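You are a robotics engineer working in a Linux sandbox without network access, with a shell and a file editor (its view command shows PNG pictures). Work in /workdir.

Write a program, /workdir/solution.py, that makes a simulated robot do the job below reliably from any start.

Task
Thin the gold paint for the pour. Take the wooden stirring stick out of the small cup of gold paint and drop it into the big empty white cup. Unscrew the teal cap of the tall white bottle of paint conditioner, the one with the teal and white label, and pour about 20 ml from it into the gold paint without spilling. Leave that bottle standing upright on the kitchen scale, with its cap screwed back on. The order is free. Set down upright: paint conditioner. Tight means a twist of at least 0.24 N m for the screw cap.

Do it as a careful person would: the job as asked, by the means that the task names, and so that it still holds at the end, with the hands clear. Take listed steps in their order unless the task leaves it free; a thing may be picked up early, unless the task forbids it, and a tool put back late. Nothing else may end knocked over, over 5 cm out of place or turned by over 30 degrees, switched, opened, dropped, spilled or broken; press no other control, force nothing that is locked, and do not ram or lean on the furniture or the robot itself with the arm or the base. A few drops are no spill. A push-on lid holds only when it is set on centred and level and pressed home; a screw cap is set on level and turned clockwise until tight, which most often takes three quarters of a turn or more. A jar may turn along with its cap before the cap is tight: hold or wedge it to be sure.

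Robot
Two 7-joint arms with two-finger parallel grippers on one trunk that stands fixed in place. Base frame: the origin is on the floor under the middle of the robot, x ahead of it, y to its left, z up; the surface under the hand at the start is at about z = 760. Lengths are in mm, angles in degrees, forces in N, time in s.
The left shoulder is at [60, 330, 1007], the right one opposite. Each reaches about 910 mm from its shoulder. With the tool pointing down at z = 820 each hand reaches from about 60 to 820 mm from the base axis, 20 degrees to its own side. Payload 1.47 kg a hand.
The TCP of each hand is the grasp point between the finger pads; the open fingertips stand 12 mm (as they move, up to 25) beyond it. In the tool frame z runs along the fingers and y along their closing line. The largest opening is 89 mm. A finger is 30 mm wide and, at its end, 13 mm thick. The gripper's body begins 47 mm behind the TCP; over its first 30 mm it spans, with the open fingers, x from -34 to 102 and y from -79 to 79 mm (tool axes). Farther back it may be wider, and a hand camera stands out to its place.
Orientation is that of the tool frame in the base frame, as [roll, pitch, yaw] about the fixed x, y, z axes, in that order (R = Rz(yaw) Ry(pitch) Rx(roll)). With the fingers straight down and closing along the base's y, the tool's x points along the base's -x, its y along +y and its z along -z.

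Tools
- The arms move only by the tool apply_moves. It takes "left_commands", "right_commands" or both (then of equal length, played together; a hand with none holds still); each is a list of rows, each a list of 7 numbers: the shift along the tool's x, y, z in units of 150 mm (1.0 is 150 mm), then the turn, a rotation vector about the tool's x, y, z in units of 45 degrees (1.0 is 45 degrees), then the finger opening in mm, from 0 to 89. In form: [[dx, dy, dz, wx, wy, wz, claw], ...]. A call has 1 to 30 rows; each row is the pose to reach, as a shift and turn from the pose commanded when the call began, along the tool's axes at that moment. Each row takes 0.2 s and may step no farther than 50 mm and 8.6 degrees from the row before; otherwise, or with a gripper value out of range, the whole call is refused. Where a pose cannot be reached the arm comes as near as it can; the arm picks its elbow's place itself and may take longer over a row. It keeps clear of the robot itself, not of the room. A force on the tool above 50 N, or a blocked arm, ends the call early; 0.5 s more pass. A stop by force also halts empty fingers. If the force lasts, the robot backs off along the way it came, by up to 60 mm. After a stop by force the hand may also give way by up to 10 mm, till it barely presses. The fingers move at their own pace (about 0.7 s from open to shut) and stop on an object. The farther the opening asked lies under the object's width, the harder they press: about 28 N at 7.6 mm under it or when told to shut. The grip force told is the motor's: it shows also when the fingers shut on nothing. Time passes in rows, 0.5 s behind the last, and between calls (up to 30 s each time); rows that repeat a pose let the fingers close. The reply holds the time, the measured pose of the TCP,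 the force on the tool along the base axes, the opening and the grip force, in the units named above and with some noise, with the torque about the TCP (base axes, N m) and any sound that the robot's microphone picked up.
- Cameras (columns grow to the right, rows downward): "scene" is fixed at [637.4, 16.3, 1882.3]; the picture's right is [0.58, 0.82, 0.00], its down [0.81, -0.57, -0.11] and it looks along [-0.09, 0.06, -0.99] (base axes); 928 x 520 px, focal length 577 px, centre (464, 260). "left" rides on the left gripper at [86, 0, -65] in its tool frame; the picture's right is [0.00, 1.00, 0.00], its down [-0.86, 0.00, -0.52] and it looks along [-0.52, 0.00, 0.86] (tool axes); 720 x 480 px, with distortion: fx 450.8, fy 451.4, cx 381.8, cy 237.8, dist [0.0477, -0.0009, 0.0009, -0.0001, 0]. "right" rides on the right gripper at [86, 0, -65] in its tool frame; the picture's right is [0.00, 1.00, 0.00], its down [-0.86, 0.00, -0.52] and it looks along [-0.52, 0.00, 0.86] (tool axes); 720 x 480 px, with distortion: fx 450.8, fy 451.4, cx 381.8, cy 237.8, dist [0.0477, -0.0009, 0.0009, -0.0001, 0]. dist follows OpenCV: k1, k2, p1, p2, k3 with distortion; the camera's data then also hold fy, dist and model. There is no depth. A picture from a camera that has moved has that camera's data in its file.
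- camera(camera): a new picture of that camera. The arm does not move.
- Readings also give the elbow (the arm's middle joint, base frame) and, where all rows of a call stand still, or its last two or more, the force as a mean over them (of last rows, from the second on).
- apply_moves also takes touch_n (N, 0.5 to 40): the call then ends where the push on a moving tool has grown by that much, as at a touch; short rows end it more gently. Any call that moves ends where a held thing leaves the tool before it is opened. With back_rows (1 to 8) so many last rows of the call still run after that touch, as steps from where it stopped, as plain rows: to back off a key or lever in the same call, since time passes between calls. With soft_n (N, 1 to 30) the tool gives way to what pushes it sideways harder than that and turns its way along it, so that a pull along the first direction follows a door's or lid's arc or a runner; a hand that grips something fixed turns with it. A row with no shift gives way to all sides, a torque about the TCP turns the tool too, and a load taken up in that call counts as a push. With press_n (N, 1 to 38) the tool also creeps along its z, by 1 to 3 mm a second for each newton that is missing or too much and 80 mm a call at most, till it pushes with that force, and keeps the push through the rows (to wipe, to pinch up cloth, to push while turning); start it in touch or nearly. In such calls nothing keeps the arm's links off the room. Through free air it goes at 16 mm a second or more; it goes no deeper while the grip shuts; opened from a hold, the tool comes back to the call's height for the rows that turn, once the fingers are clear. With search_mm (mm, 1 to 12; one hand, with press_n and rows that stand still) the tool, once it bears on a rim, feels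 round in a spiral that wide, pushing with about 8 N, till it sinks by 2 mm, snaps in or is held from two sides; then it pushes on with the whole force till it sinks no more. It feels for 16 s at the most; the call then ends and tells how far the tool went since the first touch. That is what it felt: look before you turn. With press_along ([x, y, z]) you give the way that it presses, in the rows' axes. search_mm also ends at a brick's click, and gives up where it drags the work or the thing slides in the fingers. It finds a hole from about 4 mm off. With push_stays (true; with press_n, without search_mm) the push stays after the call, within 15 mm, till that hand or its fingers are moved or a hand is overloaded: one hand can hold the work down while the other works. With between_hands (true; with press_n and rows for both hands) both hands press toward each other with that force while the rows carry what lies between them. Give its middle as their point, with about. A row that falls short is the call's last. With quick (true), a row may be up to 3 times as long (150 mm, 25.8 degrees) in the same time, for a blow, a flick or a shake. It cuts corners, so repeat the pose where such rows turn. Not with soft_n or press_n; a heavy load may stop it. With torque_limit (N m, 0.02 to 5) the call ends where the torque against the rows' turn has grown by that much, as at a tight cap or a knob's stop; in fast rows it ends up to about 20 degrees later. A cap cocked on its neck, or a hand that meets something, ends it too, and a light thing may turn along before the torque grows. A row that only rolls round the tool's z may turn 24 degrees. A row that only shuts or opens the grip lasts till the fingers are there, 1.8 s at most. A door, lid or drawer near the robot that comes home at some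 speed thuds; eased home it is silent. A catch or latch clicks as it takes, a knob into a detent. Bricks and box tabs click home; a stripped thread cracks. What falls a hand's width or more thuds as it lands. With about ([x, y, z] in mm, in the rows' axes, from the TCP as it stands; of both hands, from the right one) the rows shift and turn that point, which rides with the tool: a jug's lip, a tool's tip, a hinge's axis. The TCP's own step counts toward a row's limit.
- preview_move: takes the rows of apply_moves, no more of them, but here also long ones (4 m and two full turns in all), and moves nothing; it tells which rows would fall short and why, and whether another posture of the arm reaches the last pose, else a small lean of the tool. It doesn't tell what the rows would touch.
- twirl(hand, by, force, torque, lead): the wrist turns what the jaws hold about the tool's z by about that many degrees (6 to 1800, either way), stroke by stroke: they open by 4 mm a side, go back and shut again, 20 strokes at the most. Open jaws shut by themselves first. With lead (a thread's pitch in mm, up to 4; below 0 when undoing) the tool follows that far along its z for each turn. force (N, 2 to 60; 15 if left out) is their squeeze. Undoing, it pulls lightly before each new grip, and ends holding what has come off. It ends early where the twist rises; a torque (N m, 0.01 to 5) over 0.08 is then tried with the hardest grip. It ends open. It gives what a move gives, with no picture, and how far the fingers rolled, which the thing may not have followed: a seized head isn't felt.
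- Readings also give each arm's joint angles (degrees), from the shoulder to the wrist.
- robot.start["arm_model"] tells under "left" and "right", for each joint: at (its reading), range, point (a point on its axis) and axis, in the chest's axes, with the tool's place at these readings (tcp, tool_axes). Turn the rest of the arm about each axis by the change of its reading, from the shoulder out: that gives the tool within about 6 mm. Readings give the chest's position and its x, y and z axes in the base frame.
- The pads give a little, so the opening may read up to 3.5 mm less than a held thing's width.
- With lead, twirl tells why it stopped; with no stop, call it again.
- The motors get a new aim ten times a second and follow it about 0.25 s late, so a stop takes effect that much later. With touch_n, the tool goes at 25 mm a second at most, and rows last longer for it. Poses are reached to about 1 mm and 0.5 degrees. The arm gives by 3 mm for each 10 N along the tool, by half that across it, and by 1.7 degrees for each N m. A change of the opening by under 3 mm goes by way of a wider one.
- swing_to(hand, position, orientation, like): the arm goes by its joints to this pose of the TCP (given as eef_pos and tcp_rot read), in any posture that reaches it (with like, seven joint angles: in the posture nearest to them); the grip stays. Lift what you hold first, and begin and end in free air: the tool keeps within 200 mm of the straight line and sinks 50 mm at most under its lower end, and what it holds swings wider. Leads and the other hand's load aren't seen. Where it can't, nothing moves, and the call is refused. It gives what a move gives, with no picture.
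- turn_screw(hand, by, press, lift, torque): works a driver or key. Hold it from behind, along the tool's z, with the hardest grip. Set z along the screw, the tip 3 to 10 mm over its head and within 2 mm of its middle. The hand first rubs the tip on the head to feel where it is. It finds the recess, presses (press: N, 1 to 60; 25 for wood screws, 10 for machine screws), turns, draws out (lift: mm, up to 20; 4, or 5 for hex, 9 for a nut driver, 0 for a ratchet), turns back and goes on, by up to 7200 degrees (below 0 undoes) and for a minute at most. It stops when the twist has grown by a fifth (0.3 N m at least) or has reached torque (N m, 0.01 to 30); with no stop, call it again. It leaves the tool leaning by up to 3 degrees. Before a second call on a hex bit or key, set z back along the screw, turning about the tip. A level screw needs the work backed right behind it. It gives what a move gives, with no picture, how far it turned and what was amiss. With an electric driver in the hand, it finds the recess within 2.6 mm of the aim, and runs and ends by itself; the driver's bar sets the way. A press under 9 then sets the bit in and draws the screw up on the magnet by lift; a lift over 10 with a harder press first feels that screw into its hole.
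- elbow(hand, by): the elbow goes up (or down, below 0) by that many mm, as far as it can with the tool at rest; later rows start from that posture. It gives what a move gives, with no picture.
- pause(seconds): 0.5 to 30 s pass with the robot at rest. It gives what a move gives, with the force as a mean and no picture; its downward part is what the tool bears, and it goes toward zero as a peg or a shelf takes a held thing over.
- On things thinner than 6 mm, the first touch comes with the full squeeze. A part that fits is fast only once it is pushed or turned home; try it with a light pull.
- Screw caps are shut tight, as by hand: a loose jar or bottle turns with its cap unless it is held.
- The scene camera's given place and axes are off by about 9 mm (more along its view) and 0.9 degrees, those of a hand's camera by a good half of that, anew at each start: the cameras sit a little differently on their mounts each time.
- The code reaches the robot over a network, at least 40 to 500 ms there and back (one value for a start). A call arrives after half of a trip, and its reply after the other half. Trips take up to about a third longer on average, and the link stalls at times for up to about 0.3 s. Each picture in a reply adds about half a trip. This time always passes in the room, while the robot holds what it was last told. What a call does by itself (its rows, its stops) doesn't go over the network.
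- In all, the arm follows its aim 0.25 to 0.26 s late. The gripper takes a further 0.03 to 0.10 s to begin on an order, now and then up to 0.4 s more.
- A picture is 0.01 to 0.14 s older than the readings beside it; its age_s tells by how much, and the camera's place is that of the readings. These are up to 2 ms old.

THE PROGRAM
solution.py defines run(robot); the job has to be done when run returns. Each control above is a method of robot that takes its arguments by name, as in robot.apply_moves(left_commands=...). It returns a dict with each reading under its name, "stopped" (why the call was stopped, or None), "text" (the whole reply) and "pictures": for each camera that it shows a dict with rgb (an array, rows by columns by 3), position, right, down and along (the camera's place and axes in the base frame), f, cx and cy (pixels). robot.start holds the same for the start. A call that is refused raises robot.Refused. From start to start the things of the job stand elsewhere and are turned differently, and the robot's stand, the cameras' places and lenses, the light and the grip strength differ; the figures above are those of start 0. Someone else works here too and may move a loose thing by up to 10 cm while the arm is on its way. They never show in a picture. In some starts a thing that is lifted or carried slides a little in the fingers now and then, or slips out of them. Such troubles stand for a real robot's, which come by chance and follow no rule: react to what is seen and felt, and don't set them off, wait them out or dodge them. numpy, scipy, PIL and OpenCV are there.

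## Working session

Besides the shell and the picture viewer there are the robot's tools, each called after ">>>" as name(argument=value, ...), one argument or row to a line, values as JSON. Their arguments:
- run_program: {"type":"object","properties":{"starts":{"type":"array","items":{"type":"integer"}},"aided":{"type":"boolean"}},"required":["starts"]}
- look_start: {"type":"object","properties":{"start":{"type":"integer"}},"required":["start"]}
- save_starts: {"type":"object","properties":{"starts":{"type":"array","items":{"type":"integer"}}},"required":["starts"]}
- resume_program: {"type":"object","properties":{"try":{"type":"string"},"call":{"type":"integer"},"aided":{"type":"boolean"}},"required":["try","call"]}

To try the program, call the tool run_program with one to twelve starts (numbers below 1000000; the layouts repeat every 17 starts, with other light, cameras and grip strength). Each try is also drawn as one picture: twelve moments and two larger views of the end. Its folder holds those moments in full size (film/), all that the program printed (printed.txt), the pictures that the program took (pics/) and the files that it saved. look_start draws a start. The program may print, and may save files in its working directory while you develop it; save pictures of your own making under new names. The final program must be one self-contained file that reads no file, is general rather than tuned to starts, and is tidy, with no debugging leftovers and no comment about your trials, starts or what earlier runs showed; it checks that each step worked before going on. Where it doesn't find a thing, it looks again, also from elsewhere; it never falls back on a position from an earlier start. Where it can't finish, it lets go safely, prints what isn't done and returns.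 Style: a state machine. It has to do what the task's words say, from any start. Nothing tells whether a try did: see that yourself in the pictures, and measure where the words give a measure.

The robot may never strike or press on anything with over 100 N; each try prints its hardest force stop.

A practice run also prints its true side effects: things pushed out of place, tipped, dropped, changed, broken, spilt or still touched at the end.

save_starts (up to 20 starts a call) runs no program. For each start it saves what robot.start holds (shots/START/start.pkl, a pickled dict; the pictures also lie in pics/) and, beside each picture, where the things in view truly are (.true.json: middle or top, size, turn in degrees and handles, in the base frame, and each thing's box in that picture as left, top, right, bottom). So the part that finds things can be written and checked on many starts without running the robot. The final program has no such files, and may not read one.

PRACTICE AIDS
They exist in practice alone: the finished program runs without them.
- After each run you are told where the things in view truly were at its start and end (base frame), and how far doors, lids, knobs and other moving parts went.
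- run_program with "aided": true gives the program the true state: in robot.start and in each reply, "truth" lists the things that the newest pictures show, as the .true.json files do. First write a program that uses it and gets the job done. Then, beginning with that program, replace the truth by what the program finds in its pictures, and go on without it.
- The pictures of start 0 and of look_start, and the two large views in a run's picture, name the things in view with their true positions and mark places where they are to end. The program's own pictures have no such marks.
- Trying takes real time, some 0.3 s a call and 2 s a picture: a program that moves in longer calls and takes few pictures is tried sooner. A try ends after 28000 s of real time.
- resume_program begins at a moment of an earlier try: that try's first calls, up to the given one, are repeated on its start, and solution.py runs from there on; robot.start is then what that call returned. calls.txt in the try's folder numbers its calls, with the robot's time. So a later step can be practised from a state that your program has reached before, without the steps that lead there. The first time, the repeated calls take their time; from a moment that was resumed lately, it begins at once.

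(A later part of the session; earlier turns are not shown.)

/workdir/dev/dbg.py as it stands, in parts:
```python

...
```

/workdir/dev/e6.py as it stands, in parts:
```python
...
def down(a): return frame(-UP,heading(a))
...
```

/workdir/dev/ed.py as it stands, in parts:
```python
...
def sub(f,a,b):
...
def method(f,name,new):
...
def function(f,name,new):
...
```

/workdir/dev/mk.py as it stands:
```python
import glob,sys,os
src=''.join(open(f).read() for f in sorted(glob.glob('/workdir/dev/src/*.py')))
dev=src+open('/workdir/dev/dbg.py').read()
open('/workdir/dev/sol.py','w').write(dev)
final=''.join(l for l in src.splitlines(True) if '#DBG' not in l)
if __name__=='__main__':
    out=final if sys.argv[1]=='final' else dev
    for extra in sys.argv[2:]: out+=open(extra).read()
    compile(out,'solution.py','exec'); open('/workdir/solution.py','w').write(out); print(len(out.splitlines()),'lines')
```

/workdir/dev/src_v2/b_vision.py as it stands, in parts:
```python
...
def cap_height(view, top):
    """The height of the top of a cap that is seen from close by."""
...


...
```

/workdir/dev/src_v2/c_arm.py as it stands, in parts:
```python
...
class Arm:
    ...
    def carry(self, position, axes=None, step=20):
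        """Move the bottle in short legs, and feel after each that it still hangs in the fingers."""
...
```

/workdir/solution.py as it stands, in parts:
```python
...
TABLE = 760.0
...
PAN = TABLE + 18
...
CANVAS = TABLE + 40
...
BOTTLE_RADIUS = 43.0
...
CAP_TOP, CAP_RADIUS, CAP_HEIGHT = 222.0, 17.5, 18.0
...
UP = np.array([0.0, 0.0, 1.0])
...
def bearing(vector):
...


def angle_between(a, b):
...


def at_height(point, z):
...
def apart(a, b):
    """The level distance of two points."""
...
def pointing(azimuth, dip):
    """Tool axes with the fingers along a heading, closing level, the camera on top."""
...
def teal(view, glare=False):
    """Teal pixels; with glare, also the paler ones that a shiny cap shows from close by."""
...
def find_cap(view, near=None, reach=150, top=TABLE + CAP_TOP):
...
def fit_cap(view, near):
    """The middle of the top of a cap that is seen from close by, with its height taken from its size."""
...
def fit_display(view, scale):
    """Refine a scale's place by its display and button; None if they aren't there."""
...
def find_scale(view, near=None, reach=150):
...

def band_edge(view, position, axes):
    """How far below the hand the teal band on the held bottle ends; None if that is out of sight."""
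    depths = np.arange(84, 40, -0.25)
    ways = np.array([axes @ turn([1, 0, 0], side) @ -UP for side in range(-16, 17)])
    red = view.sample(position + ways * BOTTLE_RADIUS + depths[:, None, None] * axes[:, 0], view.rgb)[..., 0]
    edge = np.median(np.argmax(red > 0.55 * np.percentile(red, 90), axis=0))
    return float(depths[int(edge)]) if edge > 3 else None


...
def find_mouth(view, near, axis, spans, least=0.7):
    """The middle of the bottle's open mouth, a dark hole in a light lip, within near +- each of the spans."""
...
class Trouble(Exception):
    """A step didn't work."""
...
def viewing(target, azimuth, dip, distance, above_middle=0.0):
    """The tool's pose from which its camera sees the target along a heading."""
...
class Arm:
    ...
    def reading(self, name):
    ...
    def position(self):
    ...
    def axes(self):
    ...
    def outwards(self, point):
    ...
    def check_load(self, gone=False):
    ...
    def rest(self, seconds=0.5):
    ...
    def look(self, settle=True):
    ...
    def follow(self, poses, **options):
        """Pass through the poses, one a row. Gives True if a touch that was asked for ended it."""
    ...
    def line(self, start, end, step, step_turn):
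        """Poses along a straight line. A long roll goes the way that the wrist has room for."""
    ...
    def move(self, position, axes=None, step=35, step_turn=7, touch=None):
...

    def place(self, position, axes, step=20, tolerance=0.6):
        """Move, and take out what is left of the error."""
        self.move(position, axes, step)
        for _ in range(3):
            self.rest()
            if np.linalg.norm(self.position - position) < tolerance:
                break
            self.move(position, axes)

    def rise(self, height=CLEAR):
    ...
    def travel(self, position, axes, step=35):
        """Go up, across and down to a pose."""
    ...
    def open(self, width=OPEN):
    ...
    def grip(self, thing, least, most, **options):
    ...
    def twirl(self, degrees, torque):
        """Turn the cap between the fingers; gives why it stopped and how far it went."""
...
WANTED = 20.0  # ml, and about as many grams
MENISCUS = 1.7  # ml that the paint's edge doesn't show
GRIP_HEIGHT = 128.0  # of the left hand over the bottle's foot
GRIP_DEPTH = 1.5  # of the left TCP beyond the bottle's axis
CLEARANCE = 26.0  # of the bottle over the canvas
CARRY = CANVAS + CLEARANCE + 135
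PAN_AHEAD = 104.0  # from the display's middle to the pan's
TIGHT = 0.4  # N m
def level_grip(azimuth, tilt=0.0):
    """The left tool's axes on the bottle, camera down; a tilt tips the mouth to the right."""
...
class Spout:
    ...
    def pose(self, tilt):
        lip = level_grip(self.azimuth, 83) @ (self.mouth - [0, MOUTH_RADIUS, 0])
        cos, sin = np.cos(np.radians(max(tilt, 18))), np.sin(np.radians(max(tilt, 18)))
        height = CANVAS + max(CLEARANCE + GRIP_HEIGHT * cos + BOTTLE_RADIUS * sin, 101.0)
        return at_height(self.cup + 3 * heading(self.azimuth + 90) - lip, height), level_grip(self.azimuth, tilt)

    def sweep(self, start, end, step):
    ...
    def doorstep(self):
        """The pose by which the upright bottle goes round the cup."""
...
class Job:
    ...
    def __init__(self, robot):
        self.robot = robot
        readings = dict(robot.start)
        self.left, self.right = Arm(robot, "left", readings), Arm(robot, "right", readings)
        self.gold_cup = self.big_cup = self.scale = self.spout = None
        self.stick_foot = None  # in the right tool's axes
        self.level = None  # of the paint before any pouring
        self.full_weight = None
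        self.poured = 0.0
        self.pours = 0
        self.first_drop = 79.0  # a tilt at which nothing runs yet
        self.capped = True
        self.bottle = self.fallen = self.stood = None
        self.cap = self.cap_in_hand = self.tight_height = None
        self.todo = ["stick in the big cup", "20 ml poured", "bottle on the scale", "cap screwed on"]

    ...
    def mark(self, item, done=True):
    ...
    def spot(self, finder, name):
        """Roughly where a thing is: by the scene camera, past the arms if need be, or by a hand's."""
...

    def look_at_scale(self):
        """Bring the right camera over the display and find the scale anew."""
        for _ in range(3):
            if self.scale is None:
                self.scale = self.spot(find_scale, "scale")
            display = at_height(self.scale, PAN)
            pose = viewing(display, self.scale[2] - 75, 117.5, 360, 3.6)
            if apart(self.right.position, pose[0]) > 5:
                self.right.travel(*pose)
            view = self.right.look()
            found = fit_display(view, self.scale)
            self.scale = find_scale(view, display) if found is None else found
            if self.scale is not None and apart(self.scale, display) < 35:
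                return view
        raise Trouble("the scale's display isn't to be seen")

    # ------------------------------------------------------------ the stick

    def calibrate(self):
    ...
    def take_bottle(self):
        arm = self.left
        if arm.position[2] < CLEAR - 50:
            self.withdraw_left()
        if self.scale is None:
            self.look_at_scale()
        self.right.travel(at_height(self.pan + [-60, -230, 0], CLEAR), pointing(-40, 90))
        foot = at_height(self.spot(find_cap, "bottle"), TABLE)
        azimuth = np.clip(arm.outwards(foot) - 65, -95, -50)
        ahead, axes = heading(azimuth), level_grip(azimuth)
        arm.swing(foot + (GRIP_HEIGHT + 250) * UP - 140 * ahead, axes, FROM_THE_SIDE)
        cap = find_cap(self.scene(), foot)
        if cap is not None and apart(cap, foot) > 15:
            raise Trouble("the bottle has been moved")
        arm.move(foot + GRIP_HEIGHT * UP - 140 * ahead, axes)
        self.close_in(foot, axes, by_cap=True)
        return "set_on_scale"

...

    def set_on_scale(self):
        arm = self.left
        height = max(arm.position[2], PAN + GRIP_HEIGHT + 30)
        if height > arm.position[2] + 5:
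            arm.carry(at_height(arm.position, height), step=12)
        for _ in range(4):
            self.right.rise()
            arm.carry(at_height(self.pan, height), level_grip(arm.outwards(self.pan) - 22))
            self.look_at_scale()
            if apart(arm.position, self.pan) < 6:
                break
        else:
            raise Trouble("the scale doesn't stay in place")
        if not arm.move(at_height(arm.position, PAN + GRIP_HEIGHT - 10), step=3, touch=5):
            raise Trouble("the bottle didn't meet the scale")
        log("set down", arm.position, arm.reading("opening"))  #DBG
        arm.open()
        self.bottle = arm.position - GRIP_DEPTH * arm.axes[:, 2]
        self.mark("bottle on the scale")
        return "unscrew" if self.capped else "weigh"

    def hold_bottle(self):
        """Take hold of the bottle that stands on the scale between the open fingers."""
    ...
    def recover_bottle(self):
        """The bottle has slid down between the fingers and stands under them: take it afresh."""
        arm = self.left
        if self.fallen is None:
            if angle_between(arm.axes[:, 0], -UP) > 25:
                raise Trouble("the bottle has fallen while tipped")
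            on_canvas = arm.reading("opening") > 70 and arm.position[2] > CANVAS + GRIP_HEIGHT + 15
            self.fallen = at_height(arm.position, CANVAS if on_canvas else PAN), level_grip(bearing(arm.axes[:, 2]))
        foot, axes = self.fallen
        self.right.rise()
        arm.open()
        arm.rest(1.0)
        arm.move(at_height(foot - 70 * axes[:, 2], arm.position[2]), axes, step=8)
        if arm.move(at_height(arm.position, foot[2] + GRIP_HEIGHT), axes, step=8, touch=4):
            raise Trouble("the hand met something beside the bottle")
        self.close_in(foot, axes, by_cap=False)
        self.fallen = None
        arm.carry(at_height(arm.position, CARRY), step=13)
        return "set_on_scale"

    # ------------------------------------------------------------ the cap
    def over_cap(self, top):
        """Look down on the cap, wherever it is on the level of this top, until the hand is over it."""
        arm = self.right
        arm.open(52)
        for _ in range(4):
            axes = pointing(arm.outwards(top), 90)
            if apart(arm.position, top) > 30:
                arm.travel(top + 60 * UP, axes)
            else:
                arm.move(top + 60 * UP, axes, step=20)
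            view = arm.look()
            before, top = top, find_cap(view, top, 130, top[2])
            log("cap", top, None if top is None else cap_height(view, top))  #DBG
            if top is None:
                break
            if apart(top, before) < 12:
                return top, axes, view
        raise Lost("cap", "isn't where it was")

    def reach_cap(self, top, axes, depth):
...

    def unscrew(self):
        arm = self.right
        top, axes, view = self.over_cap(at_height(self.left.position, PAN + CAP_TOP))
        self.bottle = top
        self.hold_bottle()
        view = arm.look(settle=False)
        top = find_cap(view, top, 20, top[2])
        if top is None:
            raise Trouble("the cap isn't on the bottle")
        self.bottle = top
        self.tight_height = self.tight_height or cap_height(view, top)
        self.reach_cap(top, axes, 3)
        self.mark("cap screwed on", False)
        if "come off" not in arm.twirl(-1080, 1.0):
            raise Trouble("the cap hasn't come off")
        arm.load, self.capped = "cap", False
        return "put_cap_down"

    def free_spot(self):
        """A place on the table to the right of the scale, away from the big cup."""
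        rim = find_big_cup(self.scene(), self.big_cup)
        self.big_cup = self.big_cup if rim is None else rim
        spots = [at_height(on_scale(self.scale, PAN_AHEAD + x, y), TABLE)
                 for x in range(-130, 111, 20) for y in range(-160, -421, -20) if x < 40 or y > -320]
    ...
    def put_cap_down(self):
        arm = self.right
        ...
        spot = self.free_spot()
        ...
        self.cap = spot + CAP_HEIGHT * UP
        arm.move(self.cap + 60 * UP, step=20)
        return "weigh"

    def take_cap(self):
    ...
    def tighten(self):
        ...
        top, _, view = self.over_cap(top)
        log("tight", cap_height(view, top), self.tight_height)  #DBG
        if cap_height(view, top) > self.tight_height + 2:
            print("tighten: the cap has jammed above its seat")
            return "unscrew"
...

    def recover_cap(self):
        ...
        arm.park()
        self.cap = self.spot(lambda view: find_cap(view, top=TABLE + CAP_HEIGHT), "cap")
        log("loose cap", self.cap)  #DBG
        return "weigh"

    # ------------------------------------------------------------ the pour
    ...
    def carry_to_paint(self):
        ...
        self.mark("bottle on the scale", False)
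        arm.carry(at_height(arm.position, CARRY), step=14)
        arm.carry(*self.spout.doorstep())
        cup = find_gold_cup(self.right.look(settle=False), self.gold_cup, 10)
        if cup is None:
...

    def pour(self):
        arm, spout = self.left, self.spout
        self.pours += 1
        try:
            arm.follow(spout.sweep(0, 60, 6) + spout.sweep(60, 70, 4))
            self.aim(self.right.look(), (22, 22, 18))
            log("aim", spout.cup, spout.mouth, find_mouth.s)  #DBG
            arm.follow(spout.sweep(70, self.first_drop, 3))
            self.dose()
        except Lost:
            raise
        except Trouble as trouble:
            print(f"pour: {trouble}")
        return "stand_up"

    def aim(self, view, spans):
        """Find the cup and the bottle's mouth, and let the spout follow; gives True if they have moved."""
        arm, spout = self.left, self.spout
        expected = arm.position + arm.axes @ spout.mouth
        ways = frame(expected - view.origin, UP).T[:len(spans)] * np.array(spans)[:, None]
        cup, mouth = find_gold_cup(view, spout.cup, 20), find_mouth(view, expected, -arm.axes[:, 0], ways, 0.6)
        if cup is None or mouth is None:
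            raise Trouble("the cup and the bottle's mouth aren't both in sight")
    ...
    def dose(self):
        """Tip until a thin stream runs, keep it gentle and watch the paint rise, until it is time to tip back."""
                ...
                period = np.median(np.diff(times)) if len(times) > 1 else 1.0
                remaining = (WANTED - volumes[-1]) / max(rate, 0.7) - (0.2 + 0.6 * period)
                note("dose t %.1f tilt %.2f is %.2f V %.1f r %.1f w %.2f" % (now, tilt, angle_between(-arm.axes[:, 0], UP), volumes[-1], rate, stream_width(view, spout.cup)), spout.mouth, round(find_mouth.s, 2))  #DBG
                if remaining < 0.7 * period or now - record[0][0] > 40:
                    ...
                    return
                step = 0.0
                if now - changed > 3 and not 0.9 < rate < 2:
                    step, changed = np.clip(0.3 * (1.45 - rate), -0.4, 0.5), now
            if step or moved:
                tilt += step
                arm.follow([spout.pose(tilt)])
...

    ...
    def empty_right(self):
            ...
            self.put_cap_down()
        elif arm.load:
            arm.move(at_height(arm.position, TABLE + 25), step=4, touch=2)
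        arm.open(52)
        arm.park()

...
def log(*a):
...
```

```bash
cd /workdir/dev; cat > e7.py <<'E'
from ed import *
function(B,'band_edge','''def shows_band(view):
    """Whether the teal band at the foot of the held bottle is in sight; it isn't once that has slid down."""
    shows_band.d = [round(teal(view, glare=True)[row:row + 20, 200:560].mean(), 2) for row in range(0, 400, 50)]  #DBG
    return teal(view, glare=True)[:20, 200:560].mean() > 0.25
''')
sub(C,'''    def place(self, position, axes, step=20''','''    def carry(self, position, axes=None):
        """Move the bottle in short legs, and feel after each that it still hangs in the fingers."""
        poses = self.line((self.position, self.axes), (position, self.axes if axes is None else axes), 19, 6)
        for first in range(0, len(poses), 2):
            self.follow(poses[first:first + 2])
            if self.reading("force")[2] > -2.5:
                self.rest()
                self.check_load(gone=self.reading("force")[2] > -2.5)

    def place(self, position, axes, step=20''')
sub(D,'MENISCUS = 1.7','MENISCUS = 2.1')
sub(D,'''CLEARANCE = 26.0  # of the bottle over the canvas
CARRY = CANVAS + CLEARANCE + 135
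''','''HANG = GRIP_HEIGHT + 38  # room under the left hand for the bottle, should it slide down
CARRY = CANVAS + HANG + 6
''')
sub(D,'height = CANVAS + max(CLEARANCE + GRIP_HEIGHT * cos + BOTTLE_RADIUS * sin, 101.0)','height = CANVAS + max(HANG * cos + BOTTLE_RADIUS * sin + 2, 101.0)')
method(D,'set_on_scale','''    def set_on_scale(self):
        arm = self.left
        height = max(arm.position[2], PAN + HANG)
        if height > arm.position[2] + 5:
            arm.carry(at_height(arm.position, height))
        for _ in range(4):
            self.right.rise()
            arm.carry(at_height(self.pan, height), level_grip(arm.outwards(self.pan) - 22))
            self.look_at_scale()
            if apart(arm.position, self.pan) < 6:
                break
        else:
            raise Trouble("the scale doesn't stay in place")
        log("band", shows_band(arm.look(settle=False)), shows_band.d)  #DBG
        if not arm.move(at_height(arm.position, PAN + GRIP_HEIGHT - 22), step=3, touch=5):
            raise Trouble("the bottle didn't meet the scale")
        log("set down", arm.position, arm.reading("opening"))  #DBG
        arm.open()
        self.bottle = arm.position - GRIP_DEPTH * arm.axes[:, 2]
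        self.mark("bottle on the scale")
        return "unscrew" if self.capped else "weigh"
''')
sub(D,'''            on_canvas = arm.reading("opening") > 70 and arm.position[2] > CANVAS + GRIP_HEIGHT + 15
            self.fallen = at_height(arm.position, CANVAS if on_canvas else PAN), level_grip(bearing(arm.axes[:, 2]))
''','''            on_canvas = arm.reading("opening") > 60 and arm.position[2] > CANVAS + GRIP_HEIGHT + 25
            level = PAN if apart(arm.position, self.pan) < 85 else CANVAS if on_canvas else TABLE
            self.fallen = at_height(arm.position, level), level_grip(bearing(arm.axes[:, 2]))
''')
sub(D,'''        self.fallen = None
        arm.carry(at_height(arm.position, CARRY), step=13)
''','''        self.fallen = None
        if self.pan_to_paint(foot):
            arm.carry(at_height(arm.position, CARRY))
''')
sub(D,'''        if self.pan_to_paint(foot):
''','''        if not self.capped and foot[2] != PAN:
''')
sub(D,'''            log("cap", top, None if top is None else cap_height(view, top))  #DBG''','''            log("cap", top, None if top is None else fit_cap(view, top))  #DBG''')
method(D,'unscrew','''    def unscrew(self):
        arm = self.right
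        self.bottle, axes, _ = self.over_cap(at_height(self.left.position, PAN + CAP_TOP))
        self.hold_bottle()
        view = arm.look(settle=False)
        top = find_cap(view, self.bottle, 20, PAN + CAP_TOP)
        if top is None:
            raise Trouble("the cap isn't on the bottle")
        self.bottle, height = top, fit_cap(view, top)[2]
        self.tight_height = self.tight_height or height
        loose = height > self.tight_height + 2.5
        self.reach_cap(top, axes, 7 if loose else 3)
        self.mark("cap screwed on", False)
        if not (loose and self.lift_cap()) and "come off" not in arm.twirl(-1080, 1.0):
            raise Trouble("the cap hasn't come off")
        arm.load, self.capped = "cap", False
        return "put_cap_down"

    def lift_cap(self):
        """Pull lightly at a cap that stands high on the neck; gives whether it has come off."""
        self.right.grip("cap", 30, 40)
        return not self.right.move(self.right.position + 16 * UP, step=2, touch=12)
''')
sub(D,'''        arm.move(self.cap + 60 * UP, step=20)
        return "weigh"
''','''        arm.move(self.cap + 60 * UP, step=20)
        return "weigh" if "20 ml poured" in self.todo else "take_cap"
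''')
sub(D,'''        log("tight", cap_height(view, top), self.tight_height)  #DBG
        if cap_height(view, top) > self.tight_height + 2:
''','''        log("tight", fit_cap(view, top)[2], self.tight_height)  #DBG
        if fit_cap(view, top)[2] > self.tight_height + 2:
''')
sub(D,'''        self.cap = self.spot(lambda view: find_cap(view, top=TABLE + CAP_HEIGHT), "cap")
        log("loose cap", self.cap)  #DBG
        return "weigh"
''','''        top = self.spot(lambda view: find_cap(view, top=TABLE + CAP_HEIGHT), "cap")
        if apart(top, self.left.position) < 130:
            raise Trouble("the cap lies too near the bottle for the hand")
        arm.travel(top + 110 * UP, pointing(arm.outwards(top), 90))
        top = fit_cap(arm.look(), top)
        log("loose cap", top)  #DBG
        if top is None:
            raise Trouble("the cap isn't where it was seen")
        level = min((TABLE, PAN, CANVAS), key=lambda level: abs(level + CAP_HEIGHT - top[2]))
        self.cap = at_height(top, level + CAP_HEIGHT)
        return "weigh" if "20 ml poured" in self.todo else "take_cap"
''')
sub(D,'''        arm.carry(at_height(arm.position, CARRY), step=14)
        arm.carry(*self.spout.doorstep())
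''','''        arm.carry(at_height(arm.position, CARRY))
        arm.carry(*self.spout.doorstep())
''')
method(D,'pour','''    def pour(self):
        arm, spout = self.left, self.spout
        try:
            self.check_grip()
            arm.follow(spout.sweep(0, 60, 6) + spout.sweep(60, 70, 4))
            self.check_grip()
            self.pours += 1
            self.aim(self.right.look(), (22, 22, 18))
            log("aim", spout.cup, spout.mouth, find_mouth.s)  #DBG
            arm.follow(spout.sweep(70, self.first_drop, 3))
            self.dose()
        except Lost:
            raise
        except Trouble as trouble:
            print(f"pour: {trouble}")
        return "stand_up"

    def check_grip(self):
        if not shows_band(self.left.look(settle=False)):
            raise Trouble("the bottle has slid in the fingers and needs a new grip")
        log("band", shows_band.d)  #DBG
''')
sub(D,'''                remaining = (WANTED - volumes[-1]) / max(rate, 0.7) - (0.2 + 0.6 * period)
''','''                surge = now - changed < 3
                remaining = (WANTED - volumes[-1]) / max(rate, 1.8 if surge else 1.0) - (0.2 + 0.6 * period)
''')
sub(D,'''                step = 0.0
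                if now - changed > 3 and not 0.9 < rate < 2:
                    step, changed = np.clip(0.3 * (1.45 - rate), -0.4, 0.5), now
''','''                step = 0.0
                if not surge and not 0.8 < rate < 2.4:
                    step, changed = np.copysign(0.45, 1.5 - rate), now
                    tilt = angle_between(-arm.axes[:, 0], UP)
''')
sub(D,'''        if arm.load:
            arm.move(self.stood[0] - 10 * UP, step=3, touch=5)
''','''        if arm.load and arm.move(self.stood[0] - 10 * UP, step=3, touch=5):
            self.mark("bottle on the scale", apart(arm.position, self.pan) < 40)
''')
E
python3 e7.py && python3 mk.py dev && python3 -m pyflakes ../solution.py 2>&1 | head; grep -n "cap_height\|CLEARANCE\|band_edge" src/*.py
```

```text
1559 lines
python3.13: No module named pyflakes
```

```bash
cd /workdir/dev; cat > e8.py <<'E'
from ed import *
sub(D,'''        if not self.capped and foot[2] != PAN:
            arm.carry(at_height(arm.position, CARRY))
''','''        arm.carry(at_height(arm.position, foot[2] + HANG))
''')
method(D,'look_at_scale','''    def look_at_scale(self):
        """Bring the right camera over the display and find the scale anew."""
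        scale = self.scale
        for _ in range(3):
            if scale is None:
                scale = self.spot(find_scale, "scale")
            display = at_height(scale, PAN)
            pose = viewing(display, scale[2] - 75, 117.5, 360, 3.6)
            if apart(self.right.position, pose[0]) > 5:
                self.right.travel(*pose)
            view = self.right.look()
            scale = fit_display(view, scale)
            scale = find_scale(view, display) if scale is None else scale
            if scale is not None and apart(scale, display) < 35:
                self.scale = scale
                return view
        raise Trouble("the scale's display isn't to be seen")
''')
method(D,'check_grip','''    def check_grip(self):
        if self.regrips < 3 and not shows_band(self.left.look(settle=False)):
            self.regrips += 1
            raise Trouble("the bottle has slid in the fingers and needs a new grip")
        log("band", shows_band.d)  #DBG
''')
sub(D,"        self.pours = 0\n","        self.pours = self.regrips = 0\n")
sub(D,'''            except Trouble as trouble:
                print(f"{state}: {trouble}")
''','''            except (Trouble, ValueError, cv2.error) as trouble:
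                print(f"{state}: {trouble}")
''')
E
python3 e8.py && python3 mk.py dev; cat > lint.py <<'E'
import ast,sys,builtins,re
s=open(sys.argv[1] if len(sys.argv)>1 else '/workdir/solution.py').read(); t=ast.parse(s)
defs={n.name for n in ast.walk(t) if isinstance(n,(ast.FunctionDef,ast.ClassDef))}
stores={n.id for n in ast.walk(t) if isinstance(n,ast.Name) and isinstance(n.ctx,ast.Store)}|{a.arg for n in ast.walk(t) if isinstance(n,ast.arguments) for a in n.args+n.kwonlyargs+([n.vararg] if n.vararg else [])+([n.kwarg] if n.kwarg else [])}|{(a.asname or a.name) for n in ast.walk(t) if isinstance(n,(ast.Import,ast.ImportFrom)) for a in n.names}|{n.name for n in ast.walk(t) if isinstance(n,ast.ExceptHandler)}
loads={n.id for n in ast.walk(t) if isinstance(n,ast.Name) and isinstance(n.ctx,ast.Load)}
print('undefined',loads-defs-stores-set(dir(builtins)))
attrs={n.attr for n in ast.walk(t) if isinstance(n,ast.Attribute) and isinstance(n.ctx,ast.Load)}
strs={n.value for n in ast.walk(t) if isinstance(n,ast.Constant) and isinstance(n.value,str)}
print('unused defs',defs-loads-attrs-strs); print('unused names',stores-loads-{None})
own={n.attr for n in ast.walk(t) if isinstance(n,ast.Attribute) and isinstance(n.ctx,ast.Store)}
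print('unused attrs',own-attrs)
use={n.attr for n in ast.walk(t) if isinstance(n,ast.Attribute) and isinstance(n.ctx,ast.Load) and ((isinstance(n.value,ast.Name) and n.value.id in('self','arm','spout')) or (isinstance(n.value,ast.Attribute) and n.value.attr in('left','right','spout')))}
print('unknown attrs',use-own-defs); print('longest line',max(map(len,s.splitlines())))
E
python3 lint.py
```

```text
1561 lines
undefined set()
unused defs {'recover_stick', 'recover_bottle', 'recover_cap'}
unused names {'_'}
unused attrs {'miss', 'm', 'score'}
unknown attrs set()
longest line 302
```

>>> run_program(
  starts=[104,105,109,110,108,0,200,201,202,203,204,205],
)

```text
start 104: the program ran to its end; ended at 434 s after 302 calls; force stops 0; side effects: none; picture: runs/019_start104/film.png
truly, at the start (base frame, mm): gold stirring stick middle [810.0, 23.0, 852.0], turned -145.0 degrees; big cup middle [601.0, -331.0, 819.0], turned -11.0 degrees; paint conditioner bottle middle [429.0, 348.0, 869.0], turned 68.0 degrees; gold paint cup middle [824.0, 32.0, 829.0], turned -90.0 degrees; kitchen scale pan top [488.0, -30.0, 778.0], turned -90.0 degrees; screw cap middle [429.0, 348.0, 973.0], turned 68.0 degrees; kitchen scale tare button middle [384.0, -85.0, 779.0], slid to -0.0 (shut 0.0, open 2.0); kitchen scale middle [470.0, -30.0, 769.0], turned -90.0 degrees
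truly, at the end (base frame, mm): gold stirring stick middle [598.0, -330.0, 821.0], turned -37.0 degrees; big cup middle [601.0, -331.0, 819.0], turned -11.0 degrees; paint conditioner bottle middle [490.0, -31.0, 887.0], turned 73.0 degrees; gold paint cup middle [824.0, 32.0, 829.0], turned -90.0 degrees; screw cap middle [490.0, -31.0, 991.0], turned -119.0 degrees; kitchen scale tare button middle [384.0, -85.0, 779.0], slid to -0.0 (shut 0.0, open 2.0); kitchen scale middle [470.0, -30.0, 769.0], turned -90.0 degrees
truly, parts that move: kitchen scale tare button slides from 0 (shut) to 2 (open) mm: -0 at the start, -0 to -0 on the way, -0 at the end; gold paint flip lid turns from 0 (shut) to 150 (open) degrees: -0 at the start, -0 to -0 on the way, -0 at the end; hair dryer switch slides from 0 (shut) to 20 (open) mm: -0 at the start, -0 to -0 on the way, -0 at the end
set_on_scale: the bottle slipped out of the fingers
grams [624, 624]
stop V 17.1 r 0.7 period 1.5 rem 0.5 after 13 s
after V 18.0
grams [604, 604]
screw_on: the cap has slid in the fingers
grams [608, 608]
Done, with 20 ml poured.

start 105: the program ran to its end; ended at 425 s after 275 calls; force stops 0; side effects: none; picture: runs/019_start105/film.png
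truly, at the start (base frame, mm): gold stirring stick middle [760.0, 22.0, 852.0], turned -145.0 degrees; big cup middle [501.0, -423.0, 819.0], turned -117.0 degrees; paint conditioner bottle middle [412.0, 171.0, 869.0], turned 154.0 degrees; gold paint cup middle [774.0, 32.0, 829.0], turned -90.0 degrees; kitchen scale pan top [438.0, -30.0, 778.0], turned -90.0 degrees; screw cap middle [412.0, 171.0, 973.0], turned 154.0 degrees; kitchen scale tare button middle [334.0, -85.0, 779.0], slid to -0.0 (shut 0.0, open 2.0); kitchen scale middle [420.0, -30.0, 769.0], turned -90.0 degrees
truly, at the end (base frame, mm): gold stirring stick middle [500.0, -422.0, 821.0], turned -13.0 degrees; big cup middle [501.0, -423.0, 819.0], turned -117.0 degrees; paint conditioner bottle middle [438.0, -29.0, 887.0], turned -178.0 degrees; gold paint cup middle [773.0, 31.0, 829.0], turned -90.0 degrees; screw cap middle [438.0, -29.0, 991.0], turned 179.0 degrees; kitchen scale tare button middle [334.0, -85.0, 779.0], slid to -0.0 (shut 0.0, open 2.0); kitchen scale middle [420.0, -30.0, 769.0], turned -90.0 degrees
truly, parts that move: kitchen scale tare button slides from 0 (shut) to 2 (open) mm: -0 at the start, -0 to -0 on the way, -0 at the end; gold paint flip lid turns from 0 (shut) to 150 (open) degrees: -0 at the start, -0 to -0 on the way, -0 at the end; hair dryer switch slides from 0 (shut) to 20 (open) mm: -0 at the start, -0 to -0 on the way, -0 at the end
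grams [625, 625]
stop V 19.6 r 1.4 period 1.6 rem -0.9 after 17 s
after V 18.4
grams [603, 603]
felt in [0.4 1.3 0.2]
grams [607, 607]
Done, with 22 ml poured.

start 109: the program ran to its end; ended at 758 s after 463 calls; force stops 0; side effects: none; picture: runs/019_start109/film.png
truly, at the start (base frame, mm): gold stirring stick middle [860.0, 23.0, 852.0], turned -145.0 degrees; big cup middle [602.0, -368.0, 819.0], turned 20.0 degrees; paint conditioner bottle middle [541.0, 209.0, 869.0], turned 178.0 degrees; gold paint cup middle [874.0, 32.0, 829.0], turned -90.0 degrees; kitchen scale pan top [538.0, -30.0, 778.0], turned -90.0 degrees; screw cap middle [541.0, 209.0, 973.0], turned 178.0 degrees; kitchen scale tare button middle [434.0, -85.0, 779.0], slid to -0.0 (shut 0.0, open 2.0); kitchen scale middle [520.0, -30.0, 769.0], turned -90.0 degrees
truly, at the end (base frame, mm): gold stirring stick middle [622.0, -370.0, 818.0], turned -1.0 degrees; big cup middle [602.0, -368.0, 819.0], turned 20.0 degrees; paint conditioner bottle middle [540.0, -35.0, 887.0], turned -164.0 degrees; gold paint cup middle [874.0, 32.0, 829.0], turned -90.0 degrees; screw cap middle [540.0, -35.0, 991.0], turned 11.0 degrees; kitchen scale tare button middle [434.0, -85.0, 779.0], slid to -0.0 (shut 0.0, open 2.0); kitchen scale middle [520.0, -30.0, 769.0], turned -90.0 degrees
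truly, parts that move: kitchen scale tare button slides from 0 (shut) to 2 (open) mm: -0 at the start, -0 to -0 on the way, -0 at the end; gold paint flip lid turns from 0 (shut) to 150 (open) degrees: -0 at the start, -0 to -0 on the way, -0 at the end; hair dryer switch slides from 0 (shut) to 20 (open) mm: -0 at the start, -0 to -0 on the way, -0 at the end
grams [624, 624]
pour: the bottle has slid in the fingers and needs a new grip
grams [624, 624]
pour: the bottle has slid in the fingers and needs a new grip
grams [624, 624]
carry_to_paint: the bottle slipped out of the fingers
grams [624, 624]
pour: the bottle has slid in the fingers and needs a new grip
grams [624, 624]
stop V 20.6 r 1.3 period 1.9 rem -1.8 after 19 s
after V 19.4
grams [603, 603]
grams [608, 608]
Done, with 21 ml poured.

start 110: the program ran to its end; ended at 396 s after 268 calls; force stops 0; side effects: none; picture: runs/019_start110/film.png
truly, at the start (base frame, mm): gold stirring stick middle [810.0, 73.0, 852.0], turned -145.0 degrees; big cup middle [503.0, -326.0, 819.0], turned -7.0 degrees; paint conditioner bottle middle [367.0, 233.0, 869.0], turned -69.0 degrees; gold paint cup middle [824.0, 82.0, 829.0], turned -90.0 degrees; kitchen scale pan top [488.0, 20.0, 778.0], turned -90.0 degrees; screw cap middle [367.0, 233.0, 973.0], turned -69.0 degrees; kitchen scale tare button middle [384.0, -35.0, 779.0], slid to -0.0 (shut 0.0, open 2.0); kitchen scale middle [470.0, 20.0, 769.0], turned -90.0 degrees
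truly, at the end (base frame, mm): gold stirring stick middle [522.0, -327.0, 818.0], turned -8.0 degrees; big cup middle [503.0, -326.0, 819.0], turned -7.0 degrees; paint conditioner bottle middle [488.0, 20.0, 887.0], turned -42.0 degrees; gold paint cup middle [824.0, 82.0, 829.0], turned -90.0 degrees; screw cap middle [488.0, 20.0, 991.0], turned -41.0 degrees; kitchen scale tare button middle [384.0, -35.0, 779.0], slid to -0.0 (shut 0.0, open 2.0); kitchen scale middle [470.0, 20.0, 769.0], turned -90.0 degrees
truly, parts that move: kitchen scale tare button slides from 0 (shut) to 2 (open) mm: -0 at the start, -0 to -0 on the way, -0 at the end; gold paint flip lid turns from 0 (shut) to 150 (open) degrees: -0 at the start, -0 to -0 on the way, -0 at the end; hair dryer switch slides from 0 (shut) to 20 (open) mm: -0 at the start, -0 to -0 on the way, -0 at the end
grams [624, 624]
stop V 16.6 r 0.7 period 1.4 rem 0.8 after 18 s
after V 18.8
grams [603, 603]
grams [607, 607]
Done, with 21 ml poured.

start 108: the program ran to its end; ended at 460 s after 335 calls; force stops 0; side effects: none; picture: runs/019_start108/film.png
truly, at the start (base frame, mm): gold stirring stick middle [810.0, 23.0, 852.0], turned -145.0 degrees; big cup middle [566.0, -343.0, 819.0], turned 62.0 degrees; paint conditioner bottle middle [339.0, 163.0, 869.0], turned 123.0 degrees; gold paint cup middle [824.0, 32.0, 829.0], turned -90.0 degrees; kitchen scale pan top [488.0, -30.0, 778.0], turned -90.0 degrees; screw cap middle [339.0, 163.0, 973.0], turned 123.0 degrees; kitchen scale tare button middle [384.0, -85.0, 779.0], slid to -0.0 (shut 0.0, open 2.0); kitchen scale middle [470.0, -30.0, 769.0], turned -90.0 degrees
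truly, at the end (base frame, mm): gold stirring stick middle [586.0, -343.0, 818.0], turned 1.0 degrees; big cup middle [566.0, -343.0, 819.0], turned 62.0 degrees; paint conditioner bottle middle [496.0, -45.0, 887.0], turned 164.0 degrees; gold paint cup middle [824.0, 32.0, 829.0], turned -90.0 degrees; screw cap middle [496.0, -45.0, 991.0], turned 165.0 degrees; kitchen scale tare button middle [384.0, -85.0, 779.0], slid to -0.0 (shut 0.0, open 2.0); kitchen scale middle [470.0, -30.0, 769.0], turned -90.0 degrees
truly, parts that move: kitchen scale tare button slides from 0 (shut) to 2 (open) mm: -0 at the start, -0 to -0 on the way, -0 at the end; gold paint flip lid turns from 0 (shut) to 150 (open) degrees: -0 at the start, -0 to -0 on the way, -0 at the end; hair dryer switch slides from 0 (shut) to 20 (open) mm: -0 at the start, -0 to -0 on the way, -0 at the end
grams [624, 624]
pour: the bottle has slid in the fingers and needs a new grip
grams [624, 624]
stop V 19.6 r 2.5 period 1.3 rem -0.8 after 17 s
after V 18.8
grams [603, 603]
felt in [-0.5  0.4  0.2]
grams [607, 607]
Done, with 21 ml poured.

start 0: the program ran to its end; ended at 684 s after 438 calls; force stops 0; side effects: none; picture: runs/019_start0/film.png
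truly, at the start (base frame, mm): gold stirring stick middle [860.0, 73.0, 852.0], turned -145.0 degrees; big cup middle [385.0, -171.0, 819.0], turned 158.0 degrees; paint conditioner bottle middle [485.0, 176.0, 869.0], turned 9.0 degrees; gold paint cup middle [874.0, 82.0, 829.0], turned -90.0 degrees; kitchen scale pan top [538.0, 20.0, 778.0], turned -90.0 degrees; screw cap middle [485.0, 176.0, 973.0], turned 9.0 degrees; kitchen scale tare button middle [434.0, -35.0, 779.0], slid to -0.0 (shut 0.0, open 2.0); kitchen scale middle [520.0, 20.0, 769.0], turned -90.0 degrees
truly, at the end (base frame, mm): gold stirring stick middle [385.0, -174.0, 821.0], turned -157.0 degrees; big cup middle [385.0, -171.0, 819.0], turned 158.0 degrees; paint conditioner bottle middle [537.0, 20.0, 887.0], turned 50.0 degrees; gold paint cup middle [874.0, 82.0, 829.0], turned -90.0 degrees; screw cap middle [537.0, 20.0, 991.0], turned -165.0 degrees; kitchen scale tare button middle [434.0, -35.0, 779.0], slid to -0.0 (shut 0.0, open 2.0); kitchen scale middle [520.0, 20.0, 769.0], turned -90.0 degrees
truly, parts that move: kitchen scale tare button slides from 0 (shut) to 2 (open) mm: -0 at the start, -0 to -0 on the way, -0 at the end; gold paint flip lid turns from 0 (shut) to 150 (open) degrees: -0 at the start, -0 to -0 on the way, -0 at the end; hair dryer switch slides from 0 (shut) to 20 (open) mm: -0 at the start, -0 to -0 on the way, -0 at the end
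unscrew: the cap hasn't come off
grams [624, 624]
pour: the bottle has slid in the fingers and needs a new grip
grams [624, 624]
pour: the bottle has slid in the fingers and needs a new grip
grams [624, 624]
pour: the bottle has slid in the fingers and needs a new grip
grams [624, 624]
stop V 16.8 r 1.4 period 1.6 rem 1.1 after 13 s
after V 18.6
grams [603, 603]
grams [608, 608]
Done, with 21 ml poured.

start 200: the program ran to its end; ended at 497 s after 326 calls; force stops 0; side effects: none; picture: runs/019_start200/film.png
truly, at the start (base frame, mm): gold stirring stick middle [810.0, -28.0, 852.0], turned -145.0 degrees; big cup middle [442.0, -358.0, 819.0], turned 25.0 degrees; paint conditioner bottle middle [378.0, 172.0, 869.0], turned -148.0 degrees; gold paint cup middle [824.0, -18.0, 829.0], turned -90.0 degrees; kitchen scale pan top [488.0, -80.0, 778.0], turned -90.0 degrees; screw cap middle [378.0, 172.0, 973.0], turned -148.0 degrees; kitchen scale tare button middle [384.0, -135.0, 779.0], slid to -0.0 (shut 0.0, open 2.0); kitchen scale middle [470.0, -80.0, 769.0], turned -90.0 degrees
truly, at the end (base frame, mm): gold stirring stick middle [441.0, -362.0, 821.0], turned 167.0 degrees; big cup middle [442.0, -358.0, 819.0], turned 25.0 degrees; paint conditioner bottle middle [487.0, -77.0, 887.0], turned -120.0 degrees; gold paint cup middle [822.0, -19.0, 829.0], turned -90.0 degrees; screw cap middle [487.0, -77.0, 991.0], turned -119.0 degrees; kitchen scale tare button middle [384.0, -135.0, 779.0], slid to -0.0 (shut 0.0, open 2.0); kitchen scale middle [470.0, -80.0, 769.0], turned -90.0 degrees
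truly, parts that move: kitchen scale tare button slides from 0 (shut) to 2 (open) mm: -0 at the start, -0 to -0 on the way, -0 at the end; hair dryer switch slides from 0 (shut) to 20 (open) mm: -0 at the start, -0 to -0 on the way, -0 at the end; gold paint flip lid turns from 0 (shut) to 150 (open) degrees: -0 at the start, -0 to -0 on the way, -0 at the end
grams [624, 624]
stop V 12.3 r 4.0 period 1.5 rem 0.8 after 6 s
after V 12.7
grams [610, 610]
stop V 17.7 r 0.7 period 1.6 rem 0.1 after 4 s
after V 18.6
grams [603, 603]
felt in [-0.   1.4 -0. ]
grams [607, 607]
Done, with 21 ml poured.

start 201: the program ran to its end; ended at 686 s after 467 calls; force stops 0; side effects: none; picture: runs/019_start201/film.png
truly, at the start (base frame, mm): gold stirring stick middle [860.0, 73.0, 852.0], turned -145.0 degrees; big cup middle [590.0, -133.0, 819.0], turned -103.0 degrees; paint conditioner bottle middle [443.0, 420.0, 869.0], turned -79.0 degrees; gold paint cup middle [874.0, 82.0, 829.0], turned -90.0 degrees; kitchen scale pan top [538.0, 20.0, 778.0], turned -90.0 degrees; screw cap middle [443.0, 420.0, 973.0], turned -79.0 degrees; kitchen scale tare button middle [434.0, -35.0, 779.0], slid to -0.0 (shut 0.0, open 2.0); kitchen scale middle [520.0, 20.0, 769.0], turned -90.0 degrees
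truly, at the end (base frame, mm): gold stirring stick middle [607.0, -129.0, 817.0], turned 22.0 degrees; big cup middle [590.0, -133.0, 819.0], turned -102.0 degrees; paint conditioner bottle middle [540.0, 18.0, 887.0], turned -70.0 degrees; gold paint cup middle [874.0, 82.0, 829.0], turned -90.0 degrees; screw cap middle [540.0, 18.0, 991.0], turned -82.0 degrees; kitchen scale tare button middle [434.0, -35.0, 779.0], slid to -0.0 (shut 0.0, open 2.0); kitchen scale middle [520.0, 20.0, 769.0], turned -90.0 degrees
truly, parts that move: kitchen scale tare button slides from 0 (shut) to 2 (open) mm: -0 at the start, -0 to -0 on the way, -0 at the end; gold paint flip lid turns from 0 (shut) to 150 (open) degrees: -0 at the start, -0 to -0 on the way, -0 at the end; hair dryer switch slides from 0 (shut) to 20 (open) mm: -0 at the start, -0 to -0 on the way, -0 at the end
grams [624, 624]
carry_to_paint: the bottle slipped out of the fingers
grams [624, 624]
pour: the bottle has slid in the fingers and needs a new grip
grams [624, 624]
pour: the bottle has slid in the fingers and needs a new grip
grams [624, 624]
pour: the bottle has slid in the fingers and needs a new grip
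grams [624, 624]
stop V 18.7 r 1.2 period 1.5 rem 0.0 after 14 s
after V 17.9
grams [603, 603]
felt in [ 0.5  0.1 -0. ]
grams [608, 608]
Done, with 21 ml poured.

start 202: the program ran to its end; ended at 629 s after 419 calls; force stops 0; side effects: none; picture: runs/019_start202/film.png
truly, at the start (base frame, mm): gold stirring stick middle [860.0, 72.0, 852.0], turned -145.0 degrees; big cup middle [502.0, -198.0, 819.0], turned 81.0 degrees; paint conditioner bottle middle [403.0, 189.0, 869.0], turned 26.0 degrees; gold paint cup middle [874.0, 82.0, 829.0], turned -90.0 degrees; kitchen scale pan top [538.0, 20.0, 778.0], turned -90.0 degrees; screw cap middle [403.0, 189.0, 973.0], turned 26.0 degrees; kitchen scale tare button middle [434.0, -35.0, 779.0], slid to -0.0 (shut 0.0, open 2.0); kitchen scale middle [520.0, 20.0, 769.0], turned -90.0 degrees
truly, at the end (base frame, mm): big cup middle [502.0, -198.0, 819.0], turned 81.0 degrees; paint conditioner bottle middle [540.0, 18.0, 887.0], turned 51.0 degrees; gold paint cup middle [874.0, 82.0, 829.0], turned -90.0 degrees; screw cap middle [540.0, 18.0, 991.0], turned -119.0 degrees; kitchen scale tare button middle [434.0, -35.0, 779.0], slid to -0.0 (shut 0.0, open 2.0); kitchen scale middle [520.0, 20.0, 769.0], turned -90.0 degrees
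truly, parts that move: kitchen scale tare button slides from 0 (shut) to 2 (open) mm: -0 at the start, -0 to -0 on the way, -0 at the end; gold paint flip lid turns from 0 (shut) to 150 (open) degrees: -0 at the start, -0 to -0 on the way, -0 at the end; hair dryer switch slides from 0 (shut) to 20 (open) mm: -0 at the start, -0 to -0 on the way, -0 at the end
grams [624, 624]
pour: the bottle has slid in the fingers and needs a new grip
grams [624, 624]
pour: the bottle has slid in the fingers and needs a new grip
grams [624, 624]
pour: the bottle has slid in the fingers and needs a new grip
grams [624, 624]
stop V 18.8 r 0.8 period 1.6 rem 0.0 after 16 s
after V 17.6
grams [605, 605]
felt in [-0.4  1.2 -4.2]
grams [609, 609]
Done, with 19 ml poured.

start 203: the program ran to its end; ended at 467 s after 264 calls; force stops 0; side effects: none; picture: runs/019_start203/film.png
truly, at the start (base frame, mm): gold stirring stick middle [810.0, 23.0, 852.0], turned -145.0 degrees; big cup middle [480.0, -220.0, 819.0], turned -17.0 degrees; paint conditioner bottle middle [386.0, 250.0, 869.0], turned -62.0 degrees; gold paint cup middle [824.0, 32.0, 829.0], turned -90.0 degrees; kitchen scale pan top [488.0, -30.0, 778.0], turned -90.0 degrees; screw cap middle [386.0, 250.0, 973.0], turned -62.0 degrees; kitchen scale tare button middle [384.0, -85.0, 779.0], slid to -0.0 (shut 0.0, open 2.0); kitchen scale middle [470.0, -30.0, 769.0], turned -90.0 degrees
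truly, at the end (base frame, mm): gold stirring stick middle [459.0, -224.0, 818.0], turned -162.0 degrees; big cup middle [480.0, -220.0, 819.0], turned -17.0 degrees; paint conditioner bottle middle [489.0, -31.0, 887.0], turned -47.0 degrees; gold paint cup middle [824.0, 32.0, 829.0], turned -90.0 degrees; screw cap middle [489.0, -31.0, 991.0], turned -40.0 degrees; kitchen scale tare button middle [384.0, -85.0, 779.0], slid to -0.0 (shut 0.0, open 2.0); kitchen scale middle [470.0, -30.0, 769.0], turned -90.0 degrees
truly, parts that move: kitchen scale tare button slides from 0 (shut) to 2 (open) mm: -0 at the start, -0 to -0 on the way, -0 at the end; gold paint flip lid turns from 0 (shut) to 150 (open) degrees: -0 at the start, -0 to -0 on the way, -0 at the end; hair dryer switch slides from 0 (shut) to 20 (open) mm: -0 at the start, -0 to -0 on the way, -0 at the end
grams [624, 624]
stop V 16.6 r 1.6 period 1.8 rem 0.8 after 14 s
after V 17.5
grams [606, 606]
felt in [-0.4 -0.9 -3.3]
grams [610, 610]
Done, with 18 ml poured.

start 204: the program ran to its end; ended at 709 s after 409 calls; force stops 0; side effects: none; picture: runs/019_start204/film.png
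truly, at the start (base frame, mm): gold stirring stick middle [860.0, 72.0, 852.0], turned -145.0 degrees; big cup middle [385.0, -171.0, 819.0], turned 158.0 degrees; paint conditioner bottle middle [485.0, 176.0, 869.0], turned 9.0 degrees; gold paint cup middle [874.0, 82.0, 829.0], turned -90.0 degrees; kitchen scale pan top [538.0, 20.0, 778.0], turned -90.0 degrees; screw cap middle [485.0, 176.0, 973.0], turned 9.0 degrees; kitchen scale tare button middle [434.0, -35.0, 779.0], slid to -0.0 (shut 0.0, open 2.0); kitchen scale middle [520.0, 20.0, 769.0], turned -90.0 degrees
truly, at the end (base frame, mm): gold stirring stick middle [385.0, -171.0, 821.0], turned 25.0 degrees; big cup middle [385.0, -171.0, 819.0], turned 158.0 degrees; paint conditioner bottle middle [540.0, 22.0, 887.0], turned 40.0 degrees; gold paint cup middle [874.0, 82.0, 829.0], turned -90.0 degrees; screw cap middle [540.0, 22.0, 991.0], turned -42.0 degrees; kitchen scale tare button middle [434.0, -35.0, 779.0], slid to -0.0 (shut 0.0, open 2.0); kitchen scale middle [520.0, 20.0, 769.0], turned -90.0 degrees
truly, parts that move: kitchen scale tare button slides from 0 (shut) to 2 (open) mm: -0 at the start, -0 to -0 on the way, -0 at the end; gold paint flip lid turns from 0 (shut) to 150 (open) degrees: -0 at the start, -0 to -0 on the way, -0 at the end; hair dryer switch slides from 0 (shut) to 20 (open) mm: -0 at the start, -0 to -0 on the way, -0 at the end
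grams [624, 624]
pour: the bottle has slid in the fingers and needs a new grip
grams [624, 624]
pour: the bottle has slid in the fingers and needs a new grip
grams [624, 624]
pour: the bottle has slid in the fingers and needs a new grip
grams [624, 624]
stop V 16.9 r 2.2 period 2.0 rem 0.0 after 10 s
after V 18.6
grams [604, 604]
grams [608, 608]
Done, with 20 ml poured.

start 205: the program ran to its end; ended at 589 s after 413 calls; force stops 0; side effects: none; picture: runs/019_start205/film.png
truly, at the start (base frame, mm): gold stirring stick middle [810.0, 22.0, 852.0], turned -145.0 degrees; big cup middle [419.0, -191.0, 819.0], turned 103.0 degrees; paint conditioner bottle middle [375.0, 363.0, 869.0], turned 2.0 degrees; gold paint cup middle [824.0, 32.0, 829.0], turned -90.0 degrees; kitchen scale pan top [488.0, -30.0, 778.0], turned -90.0 degrees; screw cap middle [375.0, 363.0, 973.0], turned 2.0 degrees
truly, at the end (base frame, mm): gold stirring stick middle [401.0, -199.0, 818.0], turned -158.0 degrees; big cup middle [419.0, -191.0, 819.0], turned 103.0 degrees; paint conditioner bottle middle [486.0, -32.0, 887.0], turned -4.0 degrees; gold paint cup middle [822.0, 31.0, 829.0], turned -90.0 degrees; screw cap middle [486.0, -32.0, 991.0], turned 3.0 degrees; kitchen scale tare button middle [384.0, -85.0, 779.0], slid to -0.0 (shut 0.0, open 2.0); kitchen scale middle [470.0, -30.0, 769.0], turned -90.0 degrees
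truly, parts that move: kitchen scale tare button slides from 0 (shut) to 2 (open) mm: -0 at the start, -0 to -0 on the way, -0 at the end; gold paint flip lid turns from 0 (shut) to 150 (open) degrees: -0 at the start, -0 to -0 on the way, -0 at the end; hair dryer switch slides from 0 (shut) to 20 (open) mm: -0 at the start, -0 to -0 on the way, -0 at the end
grams [625, 625]
pour: the bottle has slid in the fingers and needs a new grip
grams [624, 624]
pour: the bottle has slid in the fingers and needs a new grip
grams [624, 624]
pour: the bottle has slid in the fingers and needs a new grip
grams [624, 624]
stop V 14.9 r 4.0 period 1.3 rem 0.3 after 3 s
after V 14.0
grams [607, 607]
felt in [-0.7  0.1  0.3]
grams [611, 611]
Done, with 18 ml poured.
```

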